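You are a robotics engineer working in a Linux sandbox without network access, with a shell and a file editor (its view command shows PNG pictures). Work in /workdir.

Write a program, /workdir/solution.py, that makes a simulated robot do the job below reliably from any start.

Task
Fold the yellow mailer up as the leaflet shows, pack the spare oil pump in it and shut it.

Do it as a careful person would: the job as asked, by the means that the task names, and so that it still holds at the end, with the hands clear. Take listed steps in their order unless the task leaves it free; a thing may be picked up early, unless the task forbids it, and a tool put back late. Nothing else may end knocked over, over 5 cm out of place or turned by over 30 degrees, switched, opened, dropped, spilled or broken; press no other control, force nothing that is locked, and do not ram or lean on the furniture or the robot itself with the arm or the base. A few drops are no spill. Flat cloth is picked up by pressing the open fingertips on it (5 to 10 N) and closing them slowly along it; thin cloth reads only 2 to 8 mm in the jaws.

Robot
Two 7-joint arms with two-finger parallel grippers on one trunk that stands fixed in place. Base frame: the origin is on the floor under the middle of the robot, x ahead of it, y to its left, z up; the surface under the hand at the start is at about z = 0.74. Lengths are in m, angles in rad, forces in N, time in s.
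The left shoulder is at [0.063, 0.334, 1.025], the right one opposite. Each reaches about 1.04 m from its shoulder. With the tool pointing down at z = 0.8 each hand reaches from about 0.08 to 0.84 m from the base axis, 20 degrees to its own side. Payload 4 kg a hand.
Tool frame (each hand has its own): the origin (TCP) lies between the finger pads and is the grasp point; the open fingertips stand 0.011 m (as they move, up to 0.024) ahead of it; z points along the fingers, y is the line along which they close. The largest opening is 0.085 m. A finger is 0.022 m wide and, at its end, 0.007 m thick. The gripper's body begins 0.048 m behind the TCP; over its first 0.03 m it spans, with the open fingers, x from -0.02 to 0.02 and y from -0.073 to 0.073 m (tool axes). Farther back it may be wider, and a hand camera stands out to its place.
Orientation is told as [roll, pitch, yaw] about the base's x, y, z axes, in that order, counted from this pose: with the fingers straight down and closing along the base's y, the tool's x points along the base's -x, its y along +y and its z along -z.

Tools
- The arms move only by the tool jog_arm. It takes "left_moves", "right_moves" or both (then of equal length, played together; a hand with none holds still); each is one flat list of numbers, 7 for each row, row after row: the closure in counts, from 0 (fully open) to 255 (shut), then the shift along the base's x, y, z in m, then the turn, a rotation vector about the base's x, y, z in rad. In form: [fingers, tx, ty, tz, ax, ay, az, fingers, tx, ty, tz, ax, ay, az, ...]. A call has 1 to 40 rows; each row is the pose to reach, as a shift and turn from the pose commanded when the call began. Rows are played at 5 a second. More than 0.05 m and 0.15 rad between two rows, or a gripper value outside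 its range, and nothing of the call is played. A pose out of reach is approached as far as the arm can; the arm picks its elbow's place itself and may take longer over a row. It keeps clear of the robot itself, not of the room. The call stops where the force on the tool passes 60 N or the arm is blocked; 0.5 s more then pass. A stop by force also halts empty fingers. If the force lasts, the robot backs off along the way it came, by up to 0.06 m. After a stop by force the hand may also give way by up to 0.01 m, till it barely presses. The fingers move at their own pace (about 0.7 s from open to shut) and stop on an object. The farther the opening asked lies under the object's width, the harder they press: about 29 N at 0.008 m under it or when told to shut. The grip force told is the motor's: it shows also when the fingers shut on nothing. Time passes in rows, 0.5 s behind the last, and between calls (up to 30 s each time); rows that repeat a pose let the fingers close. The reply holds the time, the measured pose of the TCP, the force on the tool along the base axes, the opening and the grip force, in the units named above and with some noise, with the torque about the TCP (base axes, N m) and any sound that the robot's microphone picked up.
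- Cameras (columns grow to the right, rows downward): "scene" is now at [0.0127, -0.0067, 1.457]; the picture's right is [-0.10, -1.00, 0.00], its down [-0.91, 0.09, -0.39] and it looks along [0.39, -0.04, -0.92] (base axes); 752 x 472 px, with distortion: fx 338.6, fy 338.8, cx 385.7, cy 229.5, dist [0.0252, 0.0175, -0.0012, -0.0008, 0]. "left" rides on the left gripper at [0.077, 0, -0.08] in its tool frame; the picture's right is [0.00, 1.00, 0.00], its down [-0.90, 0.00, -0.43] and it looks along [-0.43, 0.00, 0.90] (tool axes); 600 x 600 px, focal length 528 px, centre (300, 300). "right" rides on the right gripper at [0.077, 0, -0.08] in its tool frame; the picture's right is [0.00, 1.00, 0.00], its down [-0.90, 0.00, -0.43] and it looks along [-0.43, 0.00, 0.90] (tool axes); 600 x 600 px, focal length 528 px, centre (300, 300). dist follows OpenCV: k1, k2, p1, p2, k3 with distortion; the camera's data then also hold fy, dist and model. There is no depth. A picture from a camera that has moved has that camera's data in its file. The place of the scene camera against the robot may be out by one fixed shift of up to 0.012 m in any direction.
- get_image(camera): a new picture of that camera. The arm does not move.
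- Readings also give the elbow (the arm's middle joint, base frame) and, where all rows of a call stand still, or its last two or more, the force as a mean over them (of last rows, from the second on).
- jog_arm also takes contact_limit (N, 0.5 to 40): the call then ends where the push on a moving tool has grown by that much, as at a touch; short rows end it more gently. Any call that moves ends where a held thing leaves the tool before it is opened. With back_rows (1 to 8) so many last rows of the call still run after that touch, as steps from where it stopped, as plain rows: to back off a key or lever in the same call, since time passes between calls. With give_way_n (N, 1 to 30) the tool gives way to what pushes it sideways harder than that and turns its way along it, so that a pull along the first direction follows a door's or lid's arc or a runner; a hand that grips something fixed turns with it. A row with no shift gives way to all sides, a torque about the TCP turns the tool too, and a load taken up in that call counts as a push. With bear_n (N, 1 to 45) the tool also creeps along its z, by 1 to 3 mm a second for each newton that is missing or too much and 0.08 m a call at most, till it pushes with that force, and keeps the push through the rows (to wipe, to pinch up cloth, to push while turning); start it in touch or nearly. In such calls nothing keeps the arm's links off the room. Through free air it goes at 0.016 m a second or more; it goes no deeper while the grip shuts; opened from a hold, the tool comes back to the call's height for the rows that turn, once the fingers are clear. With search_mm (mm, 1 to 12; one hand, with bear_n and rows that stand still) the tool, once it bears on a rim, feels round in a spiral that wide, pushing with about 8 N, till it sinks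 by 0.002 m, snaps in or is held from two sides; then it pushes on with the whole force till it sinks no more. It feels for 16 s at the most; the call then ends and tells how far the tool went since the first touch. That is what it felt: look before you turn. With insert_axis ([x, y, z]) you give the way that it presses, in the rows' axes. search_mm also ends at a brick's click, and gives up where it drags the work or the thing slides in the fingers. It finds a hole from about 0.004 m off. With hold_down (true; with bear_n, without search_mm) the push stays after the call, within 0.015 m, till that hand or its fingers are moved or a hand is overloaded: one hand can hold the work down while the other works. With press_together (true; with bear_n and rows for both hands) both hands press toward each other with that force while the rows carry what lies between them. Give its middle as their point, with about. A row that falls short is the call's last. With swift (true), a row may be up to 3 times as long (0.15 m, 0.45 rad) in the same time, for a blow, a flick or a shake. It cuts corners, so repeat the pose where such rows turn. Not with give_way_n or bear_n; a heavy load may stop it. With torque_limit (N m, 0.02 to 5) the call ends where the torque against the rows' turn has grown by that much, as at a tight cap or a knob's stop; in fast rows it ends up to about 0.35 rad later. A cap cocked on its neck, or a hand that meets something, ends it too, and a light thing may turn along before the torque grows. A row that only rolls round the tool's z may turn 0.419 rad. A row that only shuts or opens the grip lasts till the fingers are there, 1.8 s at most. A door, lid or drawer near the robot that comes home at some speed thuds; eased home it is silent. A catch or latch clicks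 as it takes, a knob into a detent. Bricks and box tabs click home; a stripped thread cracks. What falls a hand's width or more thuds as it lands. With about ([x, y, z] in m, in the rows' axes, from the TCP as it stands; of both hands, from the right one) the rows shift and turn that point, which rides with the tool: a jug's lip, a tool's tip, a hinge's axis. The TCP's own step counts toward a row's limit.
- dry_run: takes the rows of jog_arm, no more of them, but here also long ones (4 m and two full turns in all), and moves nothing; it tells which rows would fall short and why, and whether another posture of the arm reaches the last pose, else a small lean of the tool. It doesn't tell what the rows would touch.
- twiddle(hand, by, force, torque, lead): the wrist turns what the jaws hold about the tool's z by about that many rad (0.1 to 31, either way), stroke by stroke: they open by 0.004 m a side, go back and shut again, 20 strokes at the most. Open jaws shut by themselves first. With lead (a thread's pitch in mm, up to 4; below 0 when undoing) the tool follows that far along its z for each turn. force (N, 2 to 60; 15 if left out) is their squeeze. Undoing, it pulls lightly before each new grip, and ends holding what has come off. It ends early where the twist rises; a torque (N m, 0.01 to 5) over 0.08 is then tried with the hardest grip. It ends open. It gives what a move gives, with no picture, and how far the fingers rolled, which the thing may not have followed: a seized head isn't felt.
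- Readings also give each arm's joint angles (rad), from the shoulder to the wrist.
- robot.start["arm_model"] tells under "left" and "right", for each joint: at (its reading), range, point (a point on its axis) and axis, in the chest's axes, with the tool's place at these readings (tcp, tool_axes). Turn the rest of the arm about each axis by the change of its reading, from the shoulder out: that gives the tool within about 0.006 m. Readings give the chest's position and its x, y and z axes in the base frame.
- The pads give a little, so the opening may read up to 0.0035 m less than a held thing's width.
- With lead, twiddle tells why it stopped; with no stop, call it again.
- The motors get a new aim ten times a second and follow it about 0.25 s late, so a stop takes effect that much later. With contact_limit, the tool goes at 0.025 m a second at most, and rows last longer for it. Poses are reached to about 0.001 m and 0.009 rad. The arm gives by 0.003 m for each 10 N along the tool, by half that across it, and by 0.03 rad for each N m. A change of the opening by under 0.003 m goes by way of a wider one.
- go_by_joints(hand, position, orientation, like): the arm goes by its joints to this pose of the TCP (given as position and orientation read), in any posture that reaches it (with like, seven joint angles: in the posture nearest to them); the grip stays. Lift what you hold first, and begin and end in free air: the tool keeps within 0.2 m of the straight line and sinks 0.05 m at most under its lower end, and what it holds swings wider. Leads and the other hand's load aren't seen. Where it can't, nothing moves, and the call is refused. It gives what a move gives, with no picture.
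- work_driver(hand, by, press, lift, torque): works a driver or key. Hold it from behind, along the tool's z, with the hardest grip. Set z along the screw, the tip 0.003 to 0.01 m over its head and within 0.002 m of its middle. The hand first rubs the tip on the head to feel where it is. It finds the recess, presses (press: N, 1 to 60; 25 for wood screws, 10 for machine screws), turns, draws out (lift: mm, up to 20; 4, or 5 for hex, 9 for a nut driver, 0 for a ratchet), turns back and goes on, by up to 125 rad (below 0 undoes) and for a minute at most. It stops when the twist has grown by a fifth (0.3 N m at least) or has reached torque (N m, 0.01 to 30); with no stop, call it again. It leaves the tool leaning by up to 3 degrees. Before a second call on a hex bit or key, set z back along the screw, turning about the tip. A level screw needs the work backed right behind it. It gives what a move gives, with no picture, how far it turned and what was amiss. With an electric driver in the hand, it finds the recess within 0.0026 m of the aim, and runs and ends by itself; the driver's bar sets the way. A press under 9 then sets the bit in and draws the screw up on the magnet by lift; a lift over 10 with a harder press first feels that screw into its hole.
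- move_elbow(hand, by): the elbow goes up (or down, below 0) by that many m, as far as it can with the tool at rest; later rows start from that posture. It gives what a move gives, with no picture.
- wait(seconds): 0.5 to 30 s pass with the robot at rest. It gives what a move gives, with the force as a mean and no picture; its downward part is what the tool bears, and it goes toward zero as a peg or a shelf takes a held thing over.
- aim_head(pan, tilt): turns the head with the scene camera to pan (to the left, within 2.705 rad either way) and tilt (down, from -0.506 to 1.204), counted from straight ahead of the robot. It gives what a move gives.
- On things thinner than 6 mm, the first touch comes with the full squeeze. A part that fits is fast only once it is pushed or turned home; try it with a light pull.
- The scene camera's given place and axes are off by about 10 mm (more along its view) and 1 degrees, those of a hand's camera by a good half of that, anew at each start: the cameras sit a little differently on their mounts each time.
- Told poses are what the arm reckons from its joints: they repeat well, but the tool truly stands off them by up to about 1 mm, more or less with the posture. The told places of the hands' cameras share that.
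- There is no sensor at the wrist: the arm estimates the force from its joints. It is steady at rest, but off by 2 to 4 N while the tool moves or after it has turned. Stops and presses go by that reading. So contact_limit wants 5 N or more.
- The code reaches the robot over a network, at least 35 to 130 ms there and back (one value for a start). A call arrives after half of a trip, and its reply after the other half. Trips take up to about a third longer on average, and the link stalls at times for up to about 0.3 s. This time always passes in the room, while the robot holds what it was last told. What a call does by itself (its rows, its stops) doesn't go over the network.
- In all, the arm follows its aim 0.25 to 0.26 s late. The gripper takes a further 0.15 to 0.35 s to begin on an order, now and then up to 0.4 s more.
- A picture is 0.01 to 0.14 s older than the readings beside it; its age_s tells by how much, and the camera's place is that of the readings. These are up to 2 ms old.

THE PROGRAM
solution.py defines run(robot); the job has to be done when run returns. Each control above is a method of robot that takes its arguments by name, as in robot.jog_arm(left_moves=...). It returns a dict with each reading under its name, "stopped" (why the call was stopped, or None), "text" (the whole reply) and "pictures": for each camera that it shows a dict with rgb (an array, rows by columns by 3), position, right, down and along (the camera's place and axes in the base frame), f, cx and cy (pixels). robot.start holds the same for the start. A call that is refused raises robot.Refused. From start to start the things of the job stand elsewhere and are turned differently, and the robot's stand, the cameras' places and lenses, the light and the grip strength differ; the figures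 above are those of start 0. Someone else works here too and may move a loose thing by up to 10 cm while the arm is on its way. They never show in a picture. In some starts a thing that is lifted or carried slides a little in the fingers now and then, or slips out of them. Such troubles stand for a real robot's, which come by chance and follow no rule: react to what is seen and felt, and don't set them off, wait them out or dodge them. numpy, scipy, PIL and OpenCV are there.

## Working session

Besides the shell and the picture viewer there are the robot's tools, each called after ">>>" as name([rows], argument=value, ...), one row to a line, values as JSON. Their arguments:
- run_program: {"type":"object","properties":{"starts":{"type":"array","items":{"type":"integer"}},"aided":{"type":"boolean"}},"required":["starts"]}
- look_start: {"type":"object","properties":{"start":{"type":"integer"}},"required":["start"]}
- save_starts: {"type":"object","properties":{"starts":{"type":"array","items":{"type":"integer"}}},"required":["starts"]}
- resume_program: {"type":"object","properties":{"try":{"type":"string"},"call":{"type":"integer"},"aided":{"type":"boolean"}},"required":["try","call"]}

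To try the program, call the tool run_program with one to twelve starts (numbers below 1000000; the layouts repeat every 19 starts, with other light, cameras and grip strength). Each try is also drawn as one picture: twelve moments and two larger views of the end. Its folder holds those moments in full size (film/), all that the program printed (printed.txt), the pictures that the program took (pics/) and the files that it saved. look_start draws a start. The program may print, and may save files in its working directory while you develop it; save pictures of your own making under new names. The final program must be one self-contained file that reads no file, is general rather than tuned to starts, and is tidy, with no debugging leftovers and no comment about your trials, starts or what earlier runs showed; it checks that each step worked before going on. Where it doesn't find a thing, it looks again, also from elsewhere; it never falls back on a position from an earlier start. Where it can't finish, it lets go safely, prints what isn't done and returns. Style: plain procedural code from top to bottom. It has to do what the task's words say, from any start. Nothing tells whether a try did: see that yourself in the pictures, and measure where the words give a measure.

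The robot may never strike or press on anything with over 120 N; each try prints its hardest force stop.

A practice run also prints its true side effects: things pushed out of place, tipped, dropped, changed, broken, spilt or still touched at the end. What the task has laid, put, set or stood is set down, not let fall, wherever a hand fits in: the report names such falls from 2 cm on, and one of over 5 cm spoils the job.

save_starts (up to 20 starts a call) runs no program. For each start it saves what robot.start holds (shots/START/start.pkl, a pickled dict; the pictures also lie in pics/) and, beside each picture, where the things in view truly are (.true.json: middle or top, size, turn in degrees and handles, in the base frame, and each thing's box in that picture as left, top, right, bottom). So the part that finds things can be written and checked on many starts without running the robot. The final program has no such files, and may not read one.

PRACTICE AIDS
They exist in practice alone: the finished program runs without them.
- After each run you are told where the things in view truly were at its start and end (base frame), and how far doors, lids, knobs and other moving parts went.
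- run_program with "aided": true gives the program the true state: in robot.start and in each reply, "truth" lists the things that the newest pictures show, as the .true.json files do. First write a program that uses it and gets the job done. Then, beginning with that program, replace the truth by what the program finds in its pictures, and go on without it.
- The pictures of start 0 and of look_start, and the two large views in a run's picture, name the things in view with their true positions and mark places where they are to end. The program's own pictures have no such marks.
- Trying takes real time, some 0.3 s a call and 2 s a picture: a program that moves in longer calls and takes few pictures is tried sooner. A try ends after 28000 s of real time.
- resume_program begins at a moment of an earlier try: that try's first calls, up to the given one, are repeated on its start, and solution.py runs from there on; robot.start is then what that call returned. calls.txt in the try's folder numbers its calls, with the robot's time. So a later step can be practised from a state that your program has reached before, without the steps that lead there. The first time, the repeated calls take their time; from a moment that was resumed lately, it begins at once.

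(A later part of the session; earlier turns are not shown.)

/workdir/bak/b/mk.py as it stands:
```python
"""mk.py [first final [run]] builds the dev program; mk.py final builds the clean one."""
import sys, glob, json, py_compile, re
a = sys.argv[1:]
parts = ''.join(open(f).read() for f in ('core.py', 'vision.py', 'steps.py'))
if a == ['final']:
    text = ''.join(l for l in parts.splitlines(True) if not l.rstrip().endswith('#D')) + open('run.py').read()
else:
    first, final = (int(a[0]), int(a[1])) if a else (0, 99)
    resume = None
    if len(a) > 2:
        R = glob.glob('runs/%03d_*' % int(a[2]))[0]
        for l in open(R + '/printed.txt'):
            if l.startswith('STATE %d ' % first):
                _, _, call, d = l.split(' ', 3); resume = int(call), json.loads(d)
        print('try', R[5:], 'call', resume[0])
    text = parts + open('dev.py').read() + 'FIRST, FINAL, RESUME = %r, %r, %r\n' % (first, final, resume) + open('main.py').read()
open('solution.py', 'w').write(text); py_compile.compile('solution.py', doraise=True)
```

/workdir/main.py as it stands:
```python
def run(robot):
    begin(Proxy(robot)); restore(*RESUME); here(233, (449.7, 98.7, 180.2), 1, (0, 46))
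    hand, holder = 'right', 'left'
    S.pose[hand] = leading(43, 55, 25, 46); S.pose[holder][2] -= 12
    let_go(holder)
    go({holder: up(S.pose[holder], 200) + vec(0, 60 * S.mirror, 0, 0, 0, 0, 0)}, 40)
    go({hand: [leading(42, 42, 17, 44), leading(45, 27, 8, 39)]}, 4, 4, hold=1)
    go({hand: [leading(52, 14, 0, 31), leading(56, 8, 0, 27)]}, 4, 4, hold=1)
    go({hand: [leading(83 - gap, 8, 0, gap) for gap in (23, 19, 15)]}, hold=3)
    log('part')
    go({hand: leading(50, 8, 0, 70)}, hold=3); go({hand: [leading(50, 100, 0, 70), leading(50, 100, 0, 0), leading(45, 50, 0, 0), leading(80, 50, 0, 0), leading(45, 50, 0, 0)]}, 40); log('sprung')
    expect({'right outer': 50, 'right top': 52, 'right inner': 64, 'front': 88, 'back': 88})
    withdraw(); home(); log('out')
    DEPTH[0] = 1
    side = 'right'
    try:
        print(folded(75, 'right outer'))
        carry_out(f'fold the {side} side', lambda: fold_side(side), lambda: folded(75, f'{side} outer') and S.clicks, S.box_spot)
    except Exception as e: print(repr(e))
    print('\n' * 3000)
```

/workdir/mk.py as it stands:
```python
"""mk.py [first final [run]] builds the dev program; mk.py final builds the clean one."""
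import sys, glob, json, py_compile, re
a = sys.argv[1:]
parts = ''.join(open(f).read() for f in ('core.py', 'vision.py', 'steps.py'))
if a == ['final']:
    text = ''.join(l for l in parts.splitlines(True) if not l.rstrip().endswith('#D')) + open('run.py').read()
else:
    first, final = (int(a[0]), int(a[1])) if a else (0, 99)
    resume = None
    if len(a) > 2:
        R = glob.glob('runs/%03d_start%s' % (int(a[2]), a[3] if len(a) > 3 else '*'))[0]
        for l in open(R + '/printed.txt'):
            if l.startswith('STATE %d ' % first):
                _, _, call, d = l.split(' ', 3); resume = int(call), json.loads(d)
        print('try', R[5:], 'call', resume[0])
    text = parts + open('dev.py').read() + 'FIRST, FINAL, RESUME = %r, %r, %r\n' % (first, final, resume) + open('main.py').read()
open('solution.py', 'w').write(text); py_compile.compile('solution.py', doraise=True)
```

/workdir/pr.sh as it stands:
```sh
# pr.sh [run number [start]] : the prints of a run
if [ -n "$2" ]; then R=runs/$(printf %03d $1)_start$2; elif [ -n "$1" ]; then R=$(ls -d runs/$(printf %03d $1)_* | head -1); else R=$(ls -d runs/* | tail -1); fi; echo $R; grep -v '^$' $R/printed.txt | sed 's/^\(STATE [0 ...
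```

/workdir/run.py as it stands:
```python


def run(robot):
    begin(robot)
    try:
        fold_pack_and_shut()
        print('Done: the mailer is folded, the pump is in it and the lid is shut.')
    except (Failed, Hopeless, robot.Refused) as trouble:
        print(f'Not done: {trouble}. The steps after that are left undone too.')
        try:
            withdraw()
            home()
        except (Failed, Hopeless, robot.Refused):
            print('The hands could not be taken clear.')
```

```bash
cd /workdir; cat steps.py | tail -n +401
```

```text
    hold_down(holder, (-6, -20, (-6, -8), 0), 26, 240)


def ear_pose(end, angle, off=0):
    """Shut fingertips behind the back (end 1) or front (end -1) ear at this angle."""
    normal = vec(end * cos(angle), sin(angle), 0)
    point = vec(57.5 * end, 85, np.interp(angle, [30, 150], [20, 11])) + 35 * vec(-end * sin(angle), cos(angle), 0)
    steps = [20, 40, 60, 120, 150]
    lean = np.interp(angle, steps, [0, -20, -20, -20, -22]), np.interp(angle, steps, [45, 35, 25, 25, 30])
    return against(point + (1.5 + off) * normal, normal, lean if end > 0 else (np.interp(angle, [60, 150], [0, 10]), 27), 0)


def fold_ears(hand):
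    holder = work_with(hand)
    hold_base(holder)
    arrive(hand, drawn_back(ear_pose(1, -20, 8), 200), 20)
    for end, name in ((1, 'back ear'), (-1, 'front ear')):
        if S.expected[f'{hand} {name}'] > 60:
            continue
        start = ear_pose(end, -20, 8)
        go({hand: [raised(S.pose[hand], 130), raised(drawn_back(start, 70), 130), drawn_back(start, 70)]}, 40, 8)
        go({hand: [start] + [ear_pose(end, a) for a in np.arange(-10, 151, 10)]}, 15)
        log('150')  #D
        wait(7)
        go({hand: [ear_pose(end, a) for a in np.arange(140, 69, -10)] + [drawn_back(ear_pose(end, 70), 70)]})
        expect({f'{hand} {name}': 87, name.split()[0]: 83})
    let_go(holder)


def square_ends(hand):
    """Folding the ears leaves the end walls leaning out; a nudge stands them up again."""
    def front(u):
        return against((u, 55, 42), (-1, 0, 0), (-20, 20), 0)

    def back(u):
        return against((u, 45, 198), (1, 0, 0), (10, 20), 0)
    arrive(hand, raised(back(110), 270))
    go({hand: [back(110), back(36)]}, 10, hold=8)
    go({hand: [back(80), up(back(80), 50), raised(front(-75), 270), front(-75)]}, 30)
    go({hand: front(-54)}, 4, hold=8)
    go({hand: [front(-75), raised(front(-75), 200)]}, 20)
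    log('square')  #D
    expect({'front': 88, 'back': 88})


def on_inner_wall(outer, top, inner, d, lean, off=0):
    """Shut fingertips on the inner wall, d from its crease, with the side's three creases at these angles."""
    point = vec(-4, 88.5, 1.5)
    for length, slope in zip((55.2, 6.3, d), np.cumsum((outer, top, inner))):
        point += length * vec(0, cos(slope), sin(slope))
    normal = vec(0, sin(slope), -cos(slope))
    return against(point + (1.5 + off) * normal, normal, (-4, lean), 0)


def leading(v, z, lean, gap):
    """Pose with the inner finger's outer edge at (v, z), over the middle of a side wall."""
    return at((-4, v, z), (-4, lean), 0, gap, (0, -gap / 2 - 6.5, 0))


def raise_side(hand):
    """Stands the whole side up; it springs back about halfway."""
    def carry(angle):
        return flap_pose((0, 88.5), 90, 90 * cos(angle), 1.5 + 90 * sin(angle), 25, 0, np.interp(angle, [25, 70], [52, 30]))
    crease = (0, 150), 90
    swing(hand, flap_pose(*crease, 60, 200, 6, 0, 52), 20)
    flick_up(hand, *crease, 54, 0)
    go({hand: [flap_pose(*crease, 67, 30, 25, 0, 52), flap_pose(*crease, 60, 3.5, 25, 0, 52)]}, 10)
    go({hand: [under_flap(*crease, 54, 0, a) for a in np.arange(17, 63, 5)] + [carry(a) for a in np.arange(30, 106, 5)]})
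    log('arc')  #D
    go({hand: [carry(a) for a in np.arange(95, 54, -10)]}, 12)
    go({hand: drawn_back(S.pose[hand], 35)}, 15)
    expect({f'{hand} outer': 50, f'{hand} top': 2, f'{hand} inner': 17})


def bend_top(hand):
    """Bends the top of the raised side over, so that it springs back to a roof shape."""
    go({hand: [leading(180, 110, 35, 0), on_inner_wall(49, 2, 17, 10, 35, 25)]}, 15)
    go({hand: [on_inner_wall(a, 5, 20, 10, 35) for a in np.arange(49, 90, 5)]})
    go({hand: [on_inner_wall(91, t, 30, 14, np.interp(t, [15, 100], [25, 0])) for t in (15, 45, 75, 90, 105)]}, 3, hold=2)
    log('top')  #D
    back = [on_inner_wall(*a, 14, 20) for a in np.linspace((91, 95, 30), (52, 48, 17), 6)]
    go({hand: back + [on_inner_wall(52, 48, 17, 14, 25, 10)]}, 10)
    log('roof')  #D
    expect({f'{hand} top': 42})


def pinch_side(hand):
    """Gathers the roof between the jaws, which swings the inner wall down until its tabs are over their slots."""
    holder = other(hand)
    roof = (125, 90, 25, 60), (100, 85, 25, 60), (80, 80, 25, 60), (60, 70, 25, 60), (44, 58, 25, 60), (43, 55, 25, 46)
    sprung = (95, 120, 35, 40), (95, 68, 35, 40), (66, 66, 35, 40), (53, 56, 25, 40), (48, 53, 25, 40)
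    log('before')  #D
    for p in roof if S.expected[f'{hand} inner'] < 50 else sprung:
        go({hand: leading(*p)}, 6)
    log('gather')  #D
    let_go(holder)
    go({holder: up(S.pose[holder], 200) + vec(0, 60 * S.mirror, 0, 0, 0, 0, 0)}, 40)
    go({hand: [leading(42, 42, 17, 44), leading(45, 27, 8, 39)]}, 4, 4, hold=1)
    expect({f'{hand} top': 52, f'{hand} inner': 64})
    for _ in range(3):
        go({hand: [leading(52, 14, 0, 31), leading(56, 8, 0, 27)]}, 4, 4, hold=1)
        log('low')  #D
        go({hand: [leading(83 - gap, 8, 0, gap) for gap in (23, 19, 15, 11, 7)] + [leading(79, 8, 0, 0)]}, hold=3)
        log('pinched')  #D
        if measured(hand)[6] < 11:
            return
    raise Failed('the inner wall does not swing down')


def seat_side(hand):
    """Draws the inner wall down between the pads until its tabs click, then presses the ridge home."""
    def over(v, z, gap=0):
        return at((-4, v, z), (-4, 0), 0, gap)
    go({hand: up(S.pose[hand], -12)}, 4, hold=2)
    log('pressed')  #D
    for _ in range(4):
        if S.clicks:
            break
        go({hand: opened(up(S.pose[hand], 12), 13)}, hold=2)
        go({hand: over(85.5, 28, 13)}, 5)
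        go({hand: over(85.5, 28, 7)}, hold=3)
        log('again')  #D
        go({hand: over(85.5, 12, 7)}, 3, hold=2)
        log('pressed')  #D
    go({hand: opened(up(S.pose[hand], 12), 70)}, hold=3)
    go({hand: up(S.pose[hand], 80)})
    if not S.clicks:
        raise Failed('the tabs do not click into their slots')
    expect({f'{hand} outer': 89.5, f'{hand} top': 93, f'{hand} inner': 87, 'front': 86.5, 'back': 86.5})
    go({hand: over(82.5, 85)}, hold=3)
    go({hand: [over(82.5, 62), over(82.5, 45)]}, 5, hold=3)
    log('seat')  #D
    go({hand: over(82.5, 110)})


def fold_side(hand):
    holder = work_with(hand)
    hold_base(holder)
    if S.expected['front'] < 86:
        square_ends(hand)
    if S.expected[f'{hand} outer'] < 30:
        raise_side(hand)
    else:
        arrive(hand, leading(180, 200, 35, 0), 20)
    if S.expected[f'{hand} top'] < 30:
        bend_top(hand)
    pinch_side(hand)
    seat_side(hand)


# ---------------------------------------------------------------- packing and shutting

def pack_pump():
    locate()
    yaw = take_pump(S.frame[2] + 90)

    def over(u, v, z):
        return at((u, v, z), (-5, 0), yaw, 34)
    carry_pump([up(S.pose['right'], 25), over(-25, 230, 34), over(-25, 175, 90)])
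    locate()
    carry_pump([over(-25, 175, 90), over(-25, 0, 90), over(-5, 0, 80), over(1, 0, 60), over(1, 0, 30)])
    set_pump_down(over(1, 0, 12), 44)


def pump_inside():
    swing('left', at((-25, 0, 230)))
    pump = see_pump(look('left')[0])
    home()
    if pump is None:
        return False
    ends = [vec(*(pump - S.frame)[:2], 0) + way * vec(cos(pump[2]), sin(pump[2]), 0) for way in (-55, 55)]
    print('pump ends', np.round(ends @ rot([0, 0, S.frame[2]])), true_pump(), np.round(pump))  #D
    return bool((abs(ends @ rot([0, 0, S.frame[2]]))[:, :2] < (32, 74)).all())


def on_lid(slope, s, v=0):
    """Point of the lid, s from its crease, when it stands at this slope (90 upright, 180 shut)."""
    return vec(np.interp(slope, [90, 110], [59.9, 56.5]) + s * cos(slope), v, 56.5 + s * sin(slope))


def fold_wing(hand):
    """One hand steadies the lid by its tuck flap while the other folds a wing."""
    def grip(gap):
        return at(on_lid(87, 109, -30) + 28 * vec(cos(100), 0, sin(100)), (-9, -30), 92.4, gap)

    def behind(angle, off=0):
        normal = vec(cos(angle), sin(angle), 0)
        point = on_lid(87, 66, 77) + 33 * vec(-sin(angle), cos(angle), 0) + (1.5 + off) * normal
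        return against(point, normal, (np.interp(angle, [0, 60, 150], [10, 0, -22]), 30), 0)
    holder = work_with(hand)
    arrive(holder, drawn_back(grip(0), 110))
    go({holder: [drawn_back(grip(70), 60), grip(70)]}, 15)
    go({holder: grip(0)}, hold=3)
    log('grip')  #D
    if not 1.5 < measured(holder)[6] < 6:
        raise Failed('the fingers missed the tuck flap')
    swing(hand, drawn_back(behind(-30, 10), 140))
    go({hand: [behind(-30, 10)] + [behind(a) for a in np.arange(-22, 159, 10)]})
    log('158')  #D
    wait(7)
    go({hand: [behind(a) for a in np.arange(150, 69, -10)] + [drawn_back(behind(70), 140)]})
    go({holder: grip(50)}, hold=2)
    go({holder: drawn_back(grip(50), 90)})
    expect({f'{hand} wing': 88})


def fold_tuck():
    """Presses down on the tuck flap's edge, along the lid, so that only the flap's crease gives."""
    def on_edge(angle):
        way = vec(cos(87 + angle), 0, sin(87 + angle))
        edge = on_lid(87, 109) + 50 * way + 1.5 * vec(way[2], 0, -way[0])
        return at(edge) if angle <= 93 else at(edge - 10 * way, off=(-10, 0, 0))
    S.mirror = 1
    arrive('right', up(on_edge(13), 70))
    go({'right': up(on_edge(15), 6)}, hold=1)
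    go({'right': [up(on_edge(a), np.interp(a, [25, 70], [-5, 0])) for a in np.arange(17, 123, 5)]}, 4)
    log('122')  #D
    wait(7)
    go({'right': [on_edge(a) for a in np.arange(120, 59, -10)] + [up(on_edge(60), 60)]})
    expect({'tuck': 70})


def backstop(end, off):
    """Shut fingertips behind the back (end 1) or front (end -1) wall, which keep the box from sliding that way."""
    u, v, lean = (58, 65, (19, 29)) if end > 0 else (-59.5, 72, (-22, 35))
    return against((u + end * off, v, 21), (end, 0, 0), lean, 0)


def set_backstop(end):
    S.mirror = 1
    arrive('right', up(backstop(end, 25), 190))
    go({'right': [backstop(end, 25), backstop(end, 6), backstop(end, 0)]}, 15)


def bend_lid():
    """Pushes the lid well forward, so that it springs back to half open."""
    def behind(slope, off=0):
        normal = vec(sin(slope), 0, -cos(slope))
        return against(on_lid(slope, 92, 45) + (1.5 + off) * normal, normal, (0, -10), 90)
    set_backstop(-1)
    swing('left', up(behind(87, 16), 100))
    go({'left': [behind(87, 16)] + [behind(a) for a in np.arange(92, 153, 5)]}, 15)
    log('152')  #D
    wait(7)
    go({'left': [behind(a) for a in np.arange(145, 114, -10)] + [up(behind(115), 60)]})
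    go({'right': [backstop(-1, 25), up(backstop(-1, 25), 100)]})
    expect({'back': 91, 'lid': 36})


def shut_lid():
    """Astride the lid's corner, one hand brings it down and steers the tuck flap in behind the front wall."""
    def astride(slope, s, lean, gap):
        return at(on_lid(slope, s, 40) + 1.5 * vec(sin(slope), 0, -cos(slope)), (lean, 0), 90, gap, (0, -gap / 2, 0))
    set_backstop(1)
    steer = (122, 101, 0), (132, 93, -3), (140, 83, -7), (146, 73, -11), (153, 66, -14), (160, 61, -16), (165, 59, -16)
    swing('left', up(astride(*steer[0], 0), 100))
    for gap in (45, 41, 37):
        go({'left': up(astride(*steer[0], gap), 30)}, hold=4)
        go({'left': [astride(*p, gap) for p in steer[:5]]}, 3, hold=2)
        log('153')  #D
        free = force('left')[2]
        go({'left': [astride(*p, gap) for p in steer[5:]]}, 3, hold=2)
        log('165')  #D
        if force('left')[2] < free + 8:
            break
        go({'left': [astride(*p, gap) for p in steer[::-1]]}, 6)
    else:
        raise Failed('the tuck flap does not go in behind the front wall')
    go({'left': [astride(168, 62, -12, 70), astride(173, 62, -6, 85), astride(180, 62, 0, 85), astride(188, 62, 0, 85)]}, 2, hold=2)
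    log('shut')  #D
    go({'left': [astride(170, 62, 0, 85), up(astride(170, 62, 0, 85), 60)], 'right': [backstop(1, 25), up(backstop(1, 25), 100)]}, 10)
    expect({'back': 91, 'lid': 91, 'tuck': 88})


# ---------------------------------------------------------------- the job

def find_mailer():
    """Locates the mailer with the head, if need be together with a look from either hand; returns the head's view."""
    for helpers in ((), ('left',), ('right',)):
        for hand in helpers:
            overlook(hand, 130, 330, 0)
        try:
            return locate(*helpers)[0]
        except Failed:
            pass
        finally:
            home()
    raise Failed('the mailer is not to be found')


def folded(least, *creases):
    """Whether the scene camera shows these creases folded at least so far."""
    view = find_mailer()
    S.angles = S.expected
    seen = measure_folds(view, creases)
    print('folds', {name: round(seen[name]) for name in creases})  #D
    for name in creases:
        if seen[name] < least or S.expected[name] < least:
            expect({name: seen[name]})
    return all(seen[name] >= least for name in creases)


def carry_out(what, step, done=None, spot=None, tries=3):
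    """Repeats a step until it is seen to have worked, first bringing the mailer back to the spot if it has strayed."""
    for _ in range(tries):
        stage(what)  #D
        try:
            if spot is not None and not lies_at(spot, 36):
                put_in_place(spot)
            step()
            went_through = True
        except Failed as trouble:
            print(f'{what}: {trouble}')
            went_through = False
            withdraw()
        home()
        log('end')  #D
        if done() if done else went_through:
            return
    raise Hopeless(f'could not {what}')


def put_in_place(spot):
    def in_place():
        find_mailer()
        return lies_at(spot)
    if S.expected['front'] > 60:
        carry_out('turn the box', lambda: turn_box(spot), in_place)
    elif not in_place():
        carry_out('slide the blank', slide_blank, in_place, tries=8)


def fold_pack_and_shut():
    find_blank()
    survey_table()
    carry_out('move the pump aside', park_pump, lambda: pump_in_the_way() is None, tries=5)
    put_in_place(S.flat_spot)
    carry_out('line up the cameras', calibrate, None, S.flat_spot)
    carry_out('fold the front wall', fold_front_wall, lambda: folded(45, 'front'), S.flat_spot)
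    carry_out('raise the back wall', raise_back_wall, lambda: folded(40, 'back'), S.flat_spot)
    carry_out('set the back wall', set_back_wall, lambda: folded(75, 'back'), S.flat_spot)
    for side in ('right', 'left'):
        carry_out(f'fold the {side} ears', lambda: fold_ears(side), lambda: folded(45, f'{side} back ear', f'{side} front ear'), S.box_spot)
    for side in ('right', 'left'):
        S.clicks = 0
        carry_out(f'fold the {side} side', lambda: fold_side(side), lambda: folded(75, f'{side} outer') and S.clicks, S.box_spot)
    carry_out('pack the pump', pack_pump, pump_inside, S.box_spot, 5)
    for side in ('right', 'left'):
        carry_out(f'fold the {side} wing', lambda: fold_wing(side), lambda: folded(60, f'{side} wing'), S.box_spot)
    carry_out('fold the tuck flap', fold_tuck, lambda: folded(55, 'tuck'), S.box_spot)
    carry_out('bend the lid', bend_lid, lambda: folded(20, 'lid'), S.box_spot)
    carry_out('shut the lid', shut_lid, lambda: folded(85, 'lid'), S.box_spot)
```

```bash
cd /workdir; cat vision.py; W=220 sh pr.sh 60 30 | sed -n 1,40p
```

```text
# ---------------------------------------------------------------- the mailer's shape
# Its frame has u from the middle of the base towards the lid, and v across. Each panel has its
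# parent, a point and the direction of its crease, and its outline as it lies in the flat blank.

def both_halves(half):
    return half + [(u, -v) for u, v in half[::-1]]


EAR = [(59, 85), (59, 134), (63, 137.8), (94, 137.8), (108, 112), (109.5, 85)]
TAB = [(18, 203.5), (21.5, 206.5), (38.5, 206.5), (42, 203.5)]
WING = [(114.5, 77), (116, 85), (120, 93), (127, 101.5), (138, 110), (150, 117.5), (162, 123.5), (199, 123.5), (215, 77)]
PANELS = {
    'base': (None, (0, 0), (1, 0), both_halves([(-56.5, 88.5), (56.5, 88.5)])),
    'front': ('base', (-56.5, 0), (0, 1), both_halves([(-56.5, 85.5), (-111.3, 85.5)])),
    'back': ('base', (56.5, 0), (0, -1), both_halves([(56.5, 85.5), (111.5, 85.5)])),
    'lid': ('back', (111.5, 0), (0, -1), both_halves([(111.5, 78.2), (222, 78.2)])),
    'tuck': ('lid', (220.5, 0), (0, -1), both_halves([(220.5, 72.5), (250.5, 72.5), (258, 70.5), (264, 66), (268.7, 60), (270.5, 52.5)])),
}
for SIDE, SIGN in (('right', 1), ('left', -1)):
    for NAME, PARENT, CREASE, OUTLINE in (
            ('front ear', 'front', 85, [(-u, v) for u, v in EAR]),
            ('back ear', 'back', 85, EAR),
            ('wing', 'lid', 77, WING),
            ('outer', 'base', 88.5, [(-58, 88.5), (58, 88.5), (58, 144.8), (-58, 144.8)]),
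            ('top', f'{SIDE} outer', 143.7, [(-54, 143.7), (54, 143.7), (54, 150), (-54, 150)]),
            ('inner', f'{SIDE} top', 150, [(-54, 150), (54, 150), (51, 203.5), (-51, 203.5)]),
            ('front tab', f'{SIDE} inner', 203.5, [(-u, v) for u, v in TAB]),
            ('back tab', f'{SIDE} inner', 203.5, TAB)):
        PANELS[f'{SIDE} {NAME}'] = PARENT, (0, SIGN * CREASE), (SIGN, 0), [(u, SIGN * v) for u, v in OUTLINE]


def edge_samples():
    """Rows of panel number, point and direction along all edges of both faces of every panel."""
    rows = []
    for k, panel in enumerate(PANELS.values()):
        corners = vec(*panel[3])
        for a, b in zip(corners, np.roll(corners, -1, 0)):
            length = np.linalg.norm(b - a)
            for p in np.linspace(a, b, int(length / 3) + 2):
                rows += [(k, *p, face, *(b - a) / length, 0) for face in (-1.5, 1.5)]
    return vec(*rows)


SAMPLES = edge_samples()
OWNER = SAMPLES[:, 0].astype(int)
CAMERAS = ('scene', 'left', 'right')
ANGLES, MOUNTS = slice(3, 3 + len(PANELS)), slice(3 + len(PANELS), None)


def numbers():
    """The mailer's place, heading and fold angles and the cameras' mounting errors, in one row."""
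    return vec(*S.frame, *S.angles.values(), *S.mounts)


def shape(state):
    """The edge samples and their directions in the base frame."""
    placed = {None: (rot([0, 0, state[2]]), vec(state[0], state[1], 1.5))}
    turns = rot(state[ANGLES, None] * vec(*[(*panel[2], 0) for panel in PANELS.values()]))
    for (name, (parent, crease, _, _)), turn in zip(PANELS.items(), turns):
        before, origin = placed[parent]
        placed[name] = before @ turn, origin + before @ (np.eye(3) - turn) @ vec(*crease, 0)
    turns, origins = (vec(*[placed[name][k] for name in PANELS])[OWNER] for k in (0, 1))
    return origins + np.einsum('nij,nj->ni', turns, SAMPLES[:, 1:4]), np.einsum('nij,nj->ni', turns, SAMPLES[:, 4:])


# ---------------------------------------------------------------- pictures

MAP_CORNER, MAP_SIZE, MAP_STEP = vec(950, 750), (700, 420), 2.0


def read_picture(camera, picture):
    """A pinhole view with its colours sorted; the scene picture becomes a map of the table."""
    view = SimpleNamespace(camera=camera, position=1000 * vec(*picture['position']), f=picture['f'],
                           axes=vec(picture['right'], picture['down'], picture['along']),
                           centre=vec(picture['cx'], picture['cy']) - 0.5)
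    rgb = np.asarray(picture['rgb'], np.float32)
    if camera == 'scene':
        lens = vec([view.f, 0, view.centre[0]], [0, picture.get('fy', view.f), view.centre[1]], [0, 0, 1])
        view.f = (view.position[2] - S.table) / MAP_STEP
        view.centre = (MAP_CORNER - view.position[:2])[::-1] / MAP_STEP
        above = vec([view.f, 0, view.centre[0]], [0, view.f, view.centre[1]], [0, 0, 1])
        told, view.axes = view.axes, vec([0, -1, 0], [-1, 0, 0], [0, 0, -1])
        grid = cv2.initUndistortRectifyMap(lens, vec(*picture.get('dist', [0] * 5)), view.axes @ told.T, above, MAP_SIZE, cv2.CV_32FC1)
        rgb = cv2.remap(rgb, *grid, cv2.INTER_CUBIC).clip(0)
    red, green, blue = cv2.split(cv2.GaussianBlur(rgb, (0, 0), 0.8))
    bluish = (blue > 1.15 * red + 5) & (blue > 50)
    if bluish.mean() > 0.02:
        blue = blue * 1.5 / np.median(blue[bluish] / (red[bluish] + 1))
    warmth = (red - blue) / (red + blue + 10)
    view.table = (warmth < -0.09) & (blue > 35)
    view.red = (warmth > 0.25) & (green < 0.5 * red)
    view.card = (warmth > 0.36) & (green > 0.6 * red)
    view.grey = (abs(warmth) < 0.25) & ~view.table & (red > 70)
    view.edge, view.normal = card_outline(view, blue - 0.35 * red, (warmth > 0.17) & (green > 0.55 * red))
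    return view


def card_outline(view, tone, warm):
    """Where card borders on the table, to a fraction of a pixel, and the directions towards the table."""
    gx, gy = cv2.Sobel(tone, cv2.CV_32F, 1, 0), cv2.Sobel(tone, cv2.CV_32F, 0, 1)
    slope = np.hypot(gx, gy)
    rows, columns = np.nonzero(cv2.Canny(gx.astype(np.int16), gy.astype(np.int16), 25, 50, L2gradient=True))
    points = np.c_[columns, rows].astype(float)
    normal = np.c_[gx[rows, columns], gy[rows, columns]] / slope[rows, columns, None]
    before, here, after = (sample(slope, points + k * normal) for k in (-1, 0, 1))
    points += normal * np.clip((after - before) / np.maximum(4 * here - 2 * (before + after), 1), -1, 1)[:, None]
    card_near = np.max([sample(view.card, points - k * normal) for k in ((3, 5) if view.camera == 'scene' else (3, 6, 10, 14))], 0)
    keep = (sample(view.table, points + 3 * normal) > 0.5) & (sample(warm, points - 2.5 * normal) > 0.5) & (card_near > 0.5)
    return points[keep], normal[keep]


def sample(image, pixels):
    return map_coordinates(image.astype(np.float32), pixels.T[::-1], order=1)


def mount(view, state):
    error = state[MOUNTS].reshape(3, 6)[CAMERAS.index(view.camera)]
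    return view.position - vec(0, 0, S.table) + error[:3] @ view.axes, rot(error[3:]) @ view.axes


def project(view, points, state):
    """The pixels of points in the base frame, and the millimetres that a pixel spans there."""
    position, turn = mount(view, state)
    local = (points - position) @ turn.T
    scale = np.maximum(local[:, 2], 1) / view.f
    return view.centre + local[:, :2] / scale[:, None], scale


def on_level(view, pixels, z):
    position, turn = mount(view, numbers())
    rays = np.c_[pixels - view.centre, np.full(len(pixels), view.f)] @ turn
    return (position + rays * (z - position[2]) / rays[:, 2:])[:, :2]


def silhouette(view, state, zoom=1):
    pixels, scale = project(view, shape(state)[0], state)
    mask = np.zeros(np.multiply(view.card.shape, zoom), np.uint8)
    for k in range(len(PANELS)):
        corners = pixels[(OWNER == k) & (scale > 0.04)]
        if len(corners) > 2:
            cv2.fillConvexPoly(mask, cv2.convexHull(np.int32(8 * (zoom * (corners + 0.5) - 0.5))), 1, shift=3)
    return mask


def match(view, state, reach):
    """Pairs the outline seen with the model's: sample numbers, pixels seen, normals and distances in mm."""
    points, along = shape(state)
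    pixels, scale = project(view, points, state)
    normal = (project(view, points + along, state)[0] - pixels)[:, ::-1] * [1, -1]
    normal /= np.linalg.norm(normal, axis=1, keepdims=True) + 1e-9
    mask = silhouette(view, state, 3)
    ahead, behind = (sample(mask, 3 * (pixels + 0.5 + k * normal) - 0.5) > 0.5 for k in (0.7, -0.7))
    index = np.nonzero((ahead != behind) & (scale > 0.04))[0]
    if not len(index) or not len(view.edge):
        return index[:0], view.edge[:0], view.edge[:0], scale[:0]
    normal[ahead] *= -1
    pull = 4 * reach / np.median(scale[index])
    _, nearest = cKDTree(np.c_[pixels[index], pull * normal[index]]).query(np.c_[view.edge, pull * view.normal])
    index = index[nearest]
    offset = (view.edge - pixels[index]) * scale[index, None]
    across = (offset * normal[index]).sum(1)
    aside = np.sqrt(np.maximum((offset ** 2).sum(1) - across ** 2, 0))
    facing = (view.normal * normal[index]).sum(1) > 0.8
    return index, view.edge, normal[index], np.hypot(across, np.maximum(aside - 2, 0)) + reach * 3 * ~facing


def fit(views, spread, reaches=(12, 8, 5, 3, 2, 1.5, 1.5)):
    """Adjusts the state until the model's outline lies on the one seen; `spread` is how unsure each number is."""
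    prior = numbers()
    state, free = prior.copy(), np.nonzero(spread)[0]
    for reach in reaches:
        pairs, weights = [], []
        for view in views:
            coarse = 1.5 if view.camera == 'scene' else 1
            index, seen, normal, distance = match(view, state, reach * coarse)
            near = distance < reach * coarse
            scale = project(view, shape(state)[0][index[near]], state)[1]
            pairs.append((view, index[near], seen[near], normal[near] * scale[:, None]))
            weights.append((1 - (distance[near] / reach / coarse) ** 2) * np.sqrt(scale / 20) / np.hypot(0.3, 0.3 * scale))

        def misfit(trial):
            points = shape(trial)[0]
            gaps = [((seen - project(view, points[index], trial)[0]) * normal).sum(1) for view, index, seen, normal in pairs]
            return np.r_[np.concatenate(gaps) * np.concatenate(weights), (trial - prior)[free] / spread[free]]
        now = misfit(state)
        slopes = vec(*[(misfit(state + 0.01 * np.eye(len(state))[k]) - now) / 0.01 for k in free]).T
        state[free] -= np.linalg.lstsq(slopes, now, rcond=None)[0]
    S.frame, S.mounts = vec(*state[:2], state[2] % 360), state[MOUNTS]
    S.angles = dict(zip(PANELS, state[ANGLES]))
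    S.doubt = np.sqrt(np.diag(np.linalg.inv(slopes.T @ slopes)))[:3]  #D
    return fit_quality(views)


def fit_quality(views):
    """The share of the outline seen around the mailer that the model explains."""
    state, explained, seen = numbers(), 0, 1
    for view in views:
        index, _, _, distance = match(view, state, 3)
        scale = project(view, shape(state)[0][index], state)[1]
        explained += scale[distance < 2 + scale].sum()
        seen += scale[distance < 70].sum()
    return explained / seen


def search(view):
    """Tries the mailer's silhouette at all places and headings on the map of the table."""
    evidence = cv2.resize(view.card.astype(np.float32) - view.table, None, fx=0.5, fy=0.5, interpolation=cv2.INTER_AREA)
    evidence = cv2.copyMakeBorder(evidence, 80, 80, 80, 80, cv2.BORDER_CONSTANT)
    state, best = numbers(), -np.inf
    middle = on_level(view, vec(MAP_SIZE) / 2, 0)[0]
    for heading in range(0, 360, 4):
        state[:3] = *middle, heading
        mask = silhouette(view, state)[MAP_SIZE[1] // 2 - 160:, MAP_SIZE[0] // 2 - 160:][:320, :320]
        pattern = (1.5 * mask - 0.5 * cv2.dilate(mask, np.ones((19, 19)))).astype(np.float32)
        _, score, _, pixel = cv2.minMaxLoc(cv2.matchTemplate(evidence, pattern[::2, ::2], cv2.TM_CCORR))
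        if score > best:
            best, S.frame = score, vec(*on_level(view, 2 * vec(pixel), 0)[0], heading)


def spread(place=6, folds=3, mounts=()):
    errors = [[12, 12, 12, 1, 1, 1] if camera in mounts else [0] * 6 for camera in CAMERAS]
    angles = [folds if abs(angle) > 1 else 0 for angle in S.angles.values()]
    return vec(place, place, place / 2, *angles, *np.ravel(errors))


def look(*cameras):
    return [read_picture(camera, S.robot.get_image(camera=camera)['pictures'][camera]) for camera in cameras]


def locate(*hands):
    """Brings the mailer's frame up to date from the scene camera and the cameras of these hands."""
    views = look('scene', *hands)
    before, S.angles = S.frame, S.expected
    if fit(views, spread()) < 0.5 or np.hypot(*(S.frame - before)[:2]) > 12:
        S.angles = S.expected
        search(views[0])
        if fit(views, spread()) < 0.5:
            S.frame, S.angles = before, S.expected
            raise Failed('the mailer is not to be seen clearly')
    return views


def measure_folds(view, creases):
    """The angles of these creases that agree best with the picture."""
    evidence = view.card.astype(int) - view.table
    state = numbers()
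    for name in 2 * creases:
        k = ANGLES.start + list(PANELS).index(name)
        scores = {}
        for state[k] in [S.angles[name], *range(0, 101, 5)]:
            scores[state[k]] = (silhouette(view, state) * evidence).sum() - 0.5 * abs(state[k] - S.angles[name])
        state[k] = max(scores, key=scores.get)
    return dict(zip(PANELS, state[ANGLES]))


def see_pump(view):
    """The middle of the pump and the heading of its brass end, found by its red motor; None if it is not in view."""
    count, labels = cv2.connectedComponents(cv2.dilate(view.red.astype(np.uint8), np.ones((7, 7))))
    for label in 1 + np.argsort(-np.bincount(labels[view.red], minlength=count)[1:])[:5]:
        points = on_level(view, np.argwhere((labels == label) & view.red)[:, ::-1], 24)
        middle, size, heading = cv2.minAreaRect(points.astype(np.float32))
        if 34 < max(size) < 70 and 20 < min(size) < 45 and 150 < middle[0] < 850 and abs(middle[1]) < 550:
            heading += 90 * (size[1] > size[0])
            beyond = vec(*[(a, b, 0) for a in range(30, 62, 2) for b in range(-10, 11, 2)])

            def head(way):
                pixels = project(view, vec(*middle, 28) + beyond @ rot([0, 0, -way]), numbers())[0]
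                return sample(view.grey, pixels).sum() - sample(view.table, pixels).sum()
            heading = max(heading, heading + 180, key=head)
            return vec(middle[0] + 22 * cos(heading), middle[1] + 22 * sin(heading), heading)
    return None
runs/060_start30
STATE 0 0
 fit #5 s q=0.96 [466. 176.4 27. ] err [11.9, 3.6, 0.8]
 fit #7 l q=0.92 [477.8 178.1 27.3] err [0.7, 7.4, 0.5]
 fit #9 ls q=0.92 [477.9 178.2 27.4] err [0.5, 7.4, 0.4]
STATE 1 9
 fit #10 s q=0.96 [477.8 178.1 27.3] err [0.7, 7.4, 0.5]
room [ 276. 764. -512.] [450. 130. 60.] [445. 100. 180.]
STATE 2 10
== move the pump aside #10 t=34
pump [ 546. -198. 76.] [ 549. -192. 255.] ([549, -187, 757], 76.0, 0)
pump [ 549. -192. 75.] [ 549. -193. 255.] ([549, -187, 757], 76.0, 0)
pump [ 549. -193. 75.] [ 548. -193. 255.] ([549, -187, 757], 76.0, 0)
 STOPPED #22 stopped in row 9 (right hand): the held thing left the tool; the commanded pose is now the measured one
move the pump aside: the pump slipped out of the fingers
 end #27 t=63 | d [0.7, 7.4, 0.5] | L [2, -1, 4] R [0, 1, 1]
== move the pump aside #28 t=63
pump [ 544. -198. 68.] [ 547. -194. 249.] ([548, -189, 757], 70.0, 0)
pump [ 547. -194. 69.] [ 547. -195. 249.] ([548, -189, 757], 70.0, 0)
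pump [ 547. -195. 69.] [ 547. -195. 249.] ([548, -189, 757], 70.0, 0)
 STOPPED #41 stopped in row 6 (right hand): the force on the tool changed by as much as was asked; the commanded pose now l
 down 0.1 #41 t=83 | d [0.7, 7.4, 0.4] | L [3, 0, 2] R [0, 0, -3] r gap 34.0 f 37
 end #45 t=91 | d [0.7, 7.4, 0.5] | L [3, -1, 4] R [0, 0, -2]
STATE 3 46
 fit #47 s q=0.96 [477.8 178.2 27.4] err [0.6, 7.4, 0.4]
== slide the blank #47 t=91
 STOPPED #54 stopped in row 22 (right hand): the force on the tool passed its limit at 60 N (the readings are from after th
slide the blank: a move was stopped: stopped in row 22 (right hand): the force on the tool passed its limit at 60 N (the readings are from after the stop); the commanded pose is now the measured one
 end #63 t=121 rbe=1 rlw=1 | d [-45.3, -13.9, 28.6] | L [3, 0, 3] R [0, 0, -1]
 fit #64 s q=0.11 [478.8 163.9 25.1] err [-39.5, -2.4, 30.9]
 fit #64 s q=0.96 [447.1 137.8 56.3] err [4.3, 6.5, -0.3]
STATE 4 64
== line up the cameras #64 t=121
 fit #67 sl q=0.78 [446.9 137.3 56.3] err [4.8, 6.7, 0.1]
 fit #74 sr q=0.73 [447.3 137.7 56.2] err [4.2, 6.8, 0.2]
heights [-0.14 0.06]
 fit #95 lllrrrs q=0.89 [443.1 145.5 56.6] err [0.0, -1.0, -0.6]
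 end #95 t=210 | d [0.0, -1.0, -0.6] | L [2, -2, 4] R [1, 0, 0]
STATE 5 95
== fold the front wall #95 t=210
```

```bash
cd /workdir; ls runs/060_start30; sed -n 48,58p runs/060_start30/calls.txt | cut -c1-600; grep -h -i "hardest" runs/0{56,60}_*/* 2>/dev/null | cut -c1-200 | head -20; : > main.py; mkdir -p bak/d; cp core.py vision.py steps.py run.py dev.py mk.py bak/d/
```

```text
calls.txt
film
film.png
pics
printed.txt
solution.py
48 93.9 s go_by_joints
49 96.8 s go_by_joints
50 96.9 s get_image
51 98.8 s jog_arm
52 100.5 s jog_arm
53 101.7 s jog_arm
54 106.8 s jog_arm
55 107.8 s jog_arm
56 109.1 s jog_arm
57 111.2 s jog_arm
58 112.2 s jog_arm
                extra = [e for e in extra if 'hardest' not in e[0] and 'stops so far' not in e[0]]
                extra = [e for e in extra if 'hardest' not in e[0] and 'stops so far' not in e[0]]
                extra = [e for e in extra if 'hardest' not in e[0] and 'stops so far' not in e[0]]
                extra = [e for e in extra if 'hardest' not in e[0] and 'stops so far' not in e[0]]
                extra = [e for e in extra if 'hardest' not in e[0] and 'stops so far' not in e[0]]
                extra = [e for e in extra if 'hardest' not in e[0] and 'stops so far' not in e[0]]
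                extra = [e for e in extra if 'hardest' not in e[0] and 'stops so far' not in e[0]]
                extra = [e for e in extra if 'hardest' not in e[0] and 'stops so far' not in e[0]]
                extra = [e for e in extra if 'hardest' not in e[0] and 'stops so far' not in e[0]]
                extra = [e for e in extra if 'hardest' not in e[0] and 'stops so far' not in e[0]]
                extra = [e for e in extra if 'hardest' not in e[0] and 'stops so far' not in e[0]]
                extra = [e for e in extra if 'hardest' not in e[0] and 'stops so far' not in e[0]]
                extra = [e for e in extra if 'hardest' not in e[0] and 'stops so far' not in e[0]]
                extra = [e for e in extra if 'hardest' not in e[0] and 'stops so far' not in e[0]]
```

```bash
cd /workdir; python3 mk.py; tail -3 solution.py | cut -c1-150
```

```text
          'z', *[round(1000 * T[n]['pivot'][2] - 740) if n in T else '-' for n in (f'{s} outer wall', f'{o} outer wall', 'front wall', 'back wall')],
          'fw/bw', *['%.1f' % T.get(n, {}).get('now', np.nan) for n in ('front wall', 'back wall')], 'tip', loc(tip / 1000), 'gap %.1f f %.0f' % (p[6]
FIRST, FINAL, RESUME = 0, 99, None
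```

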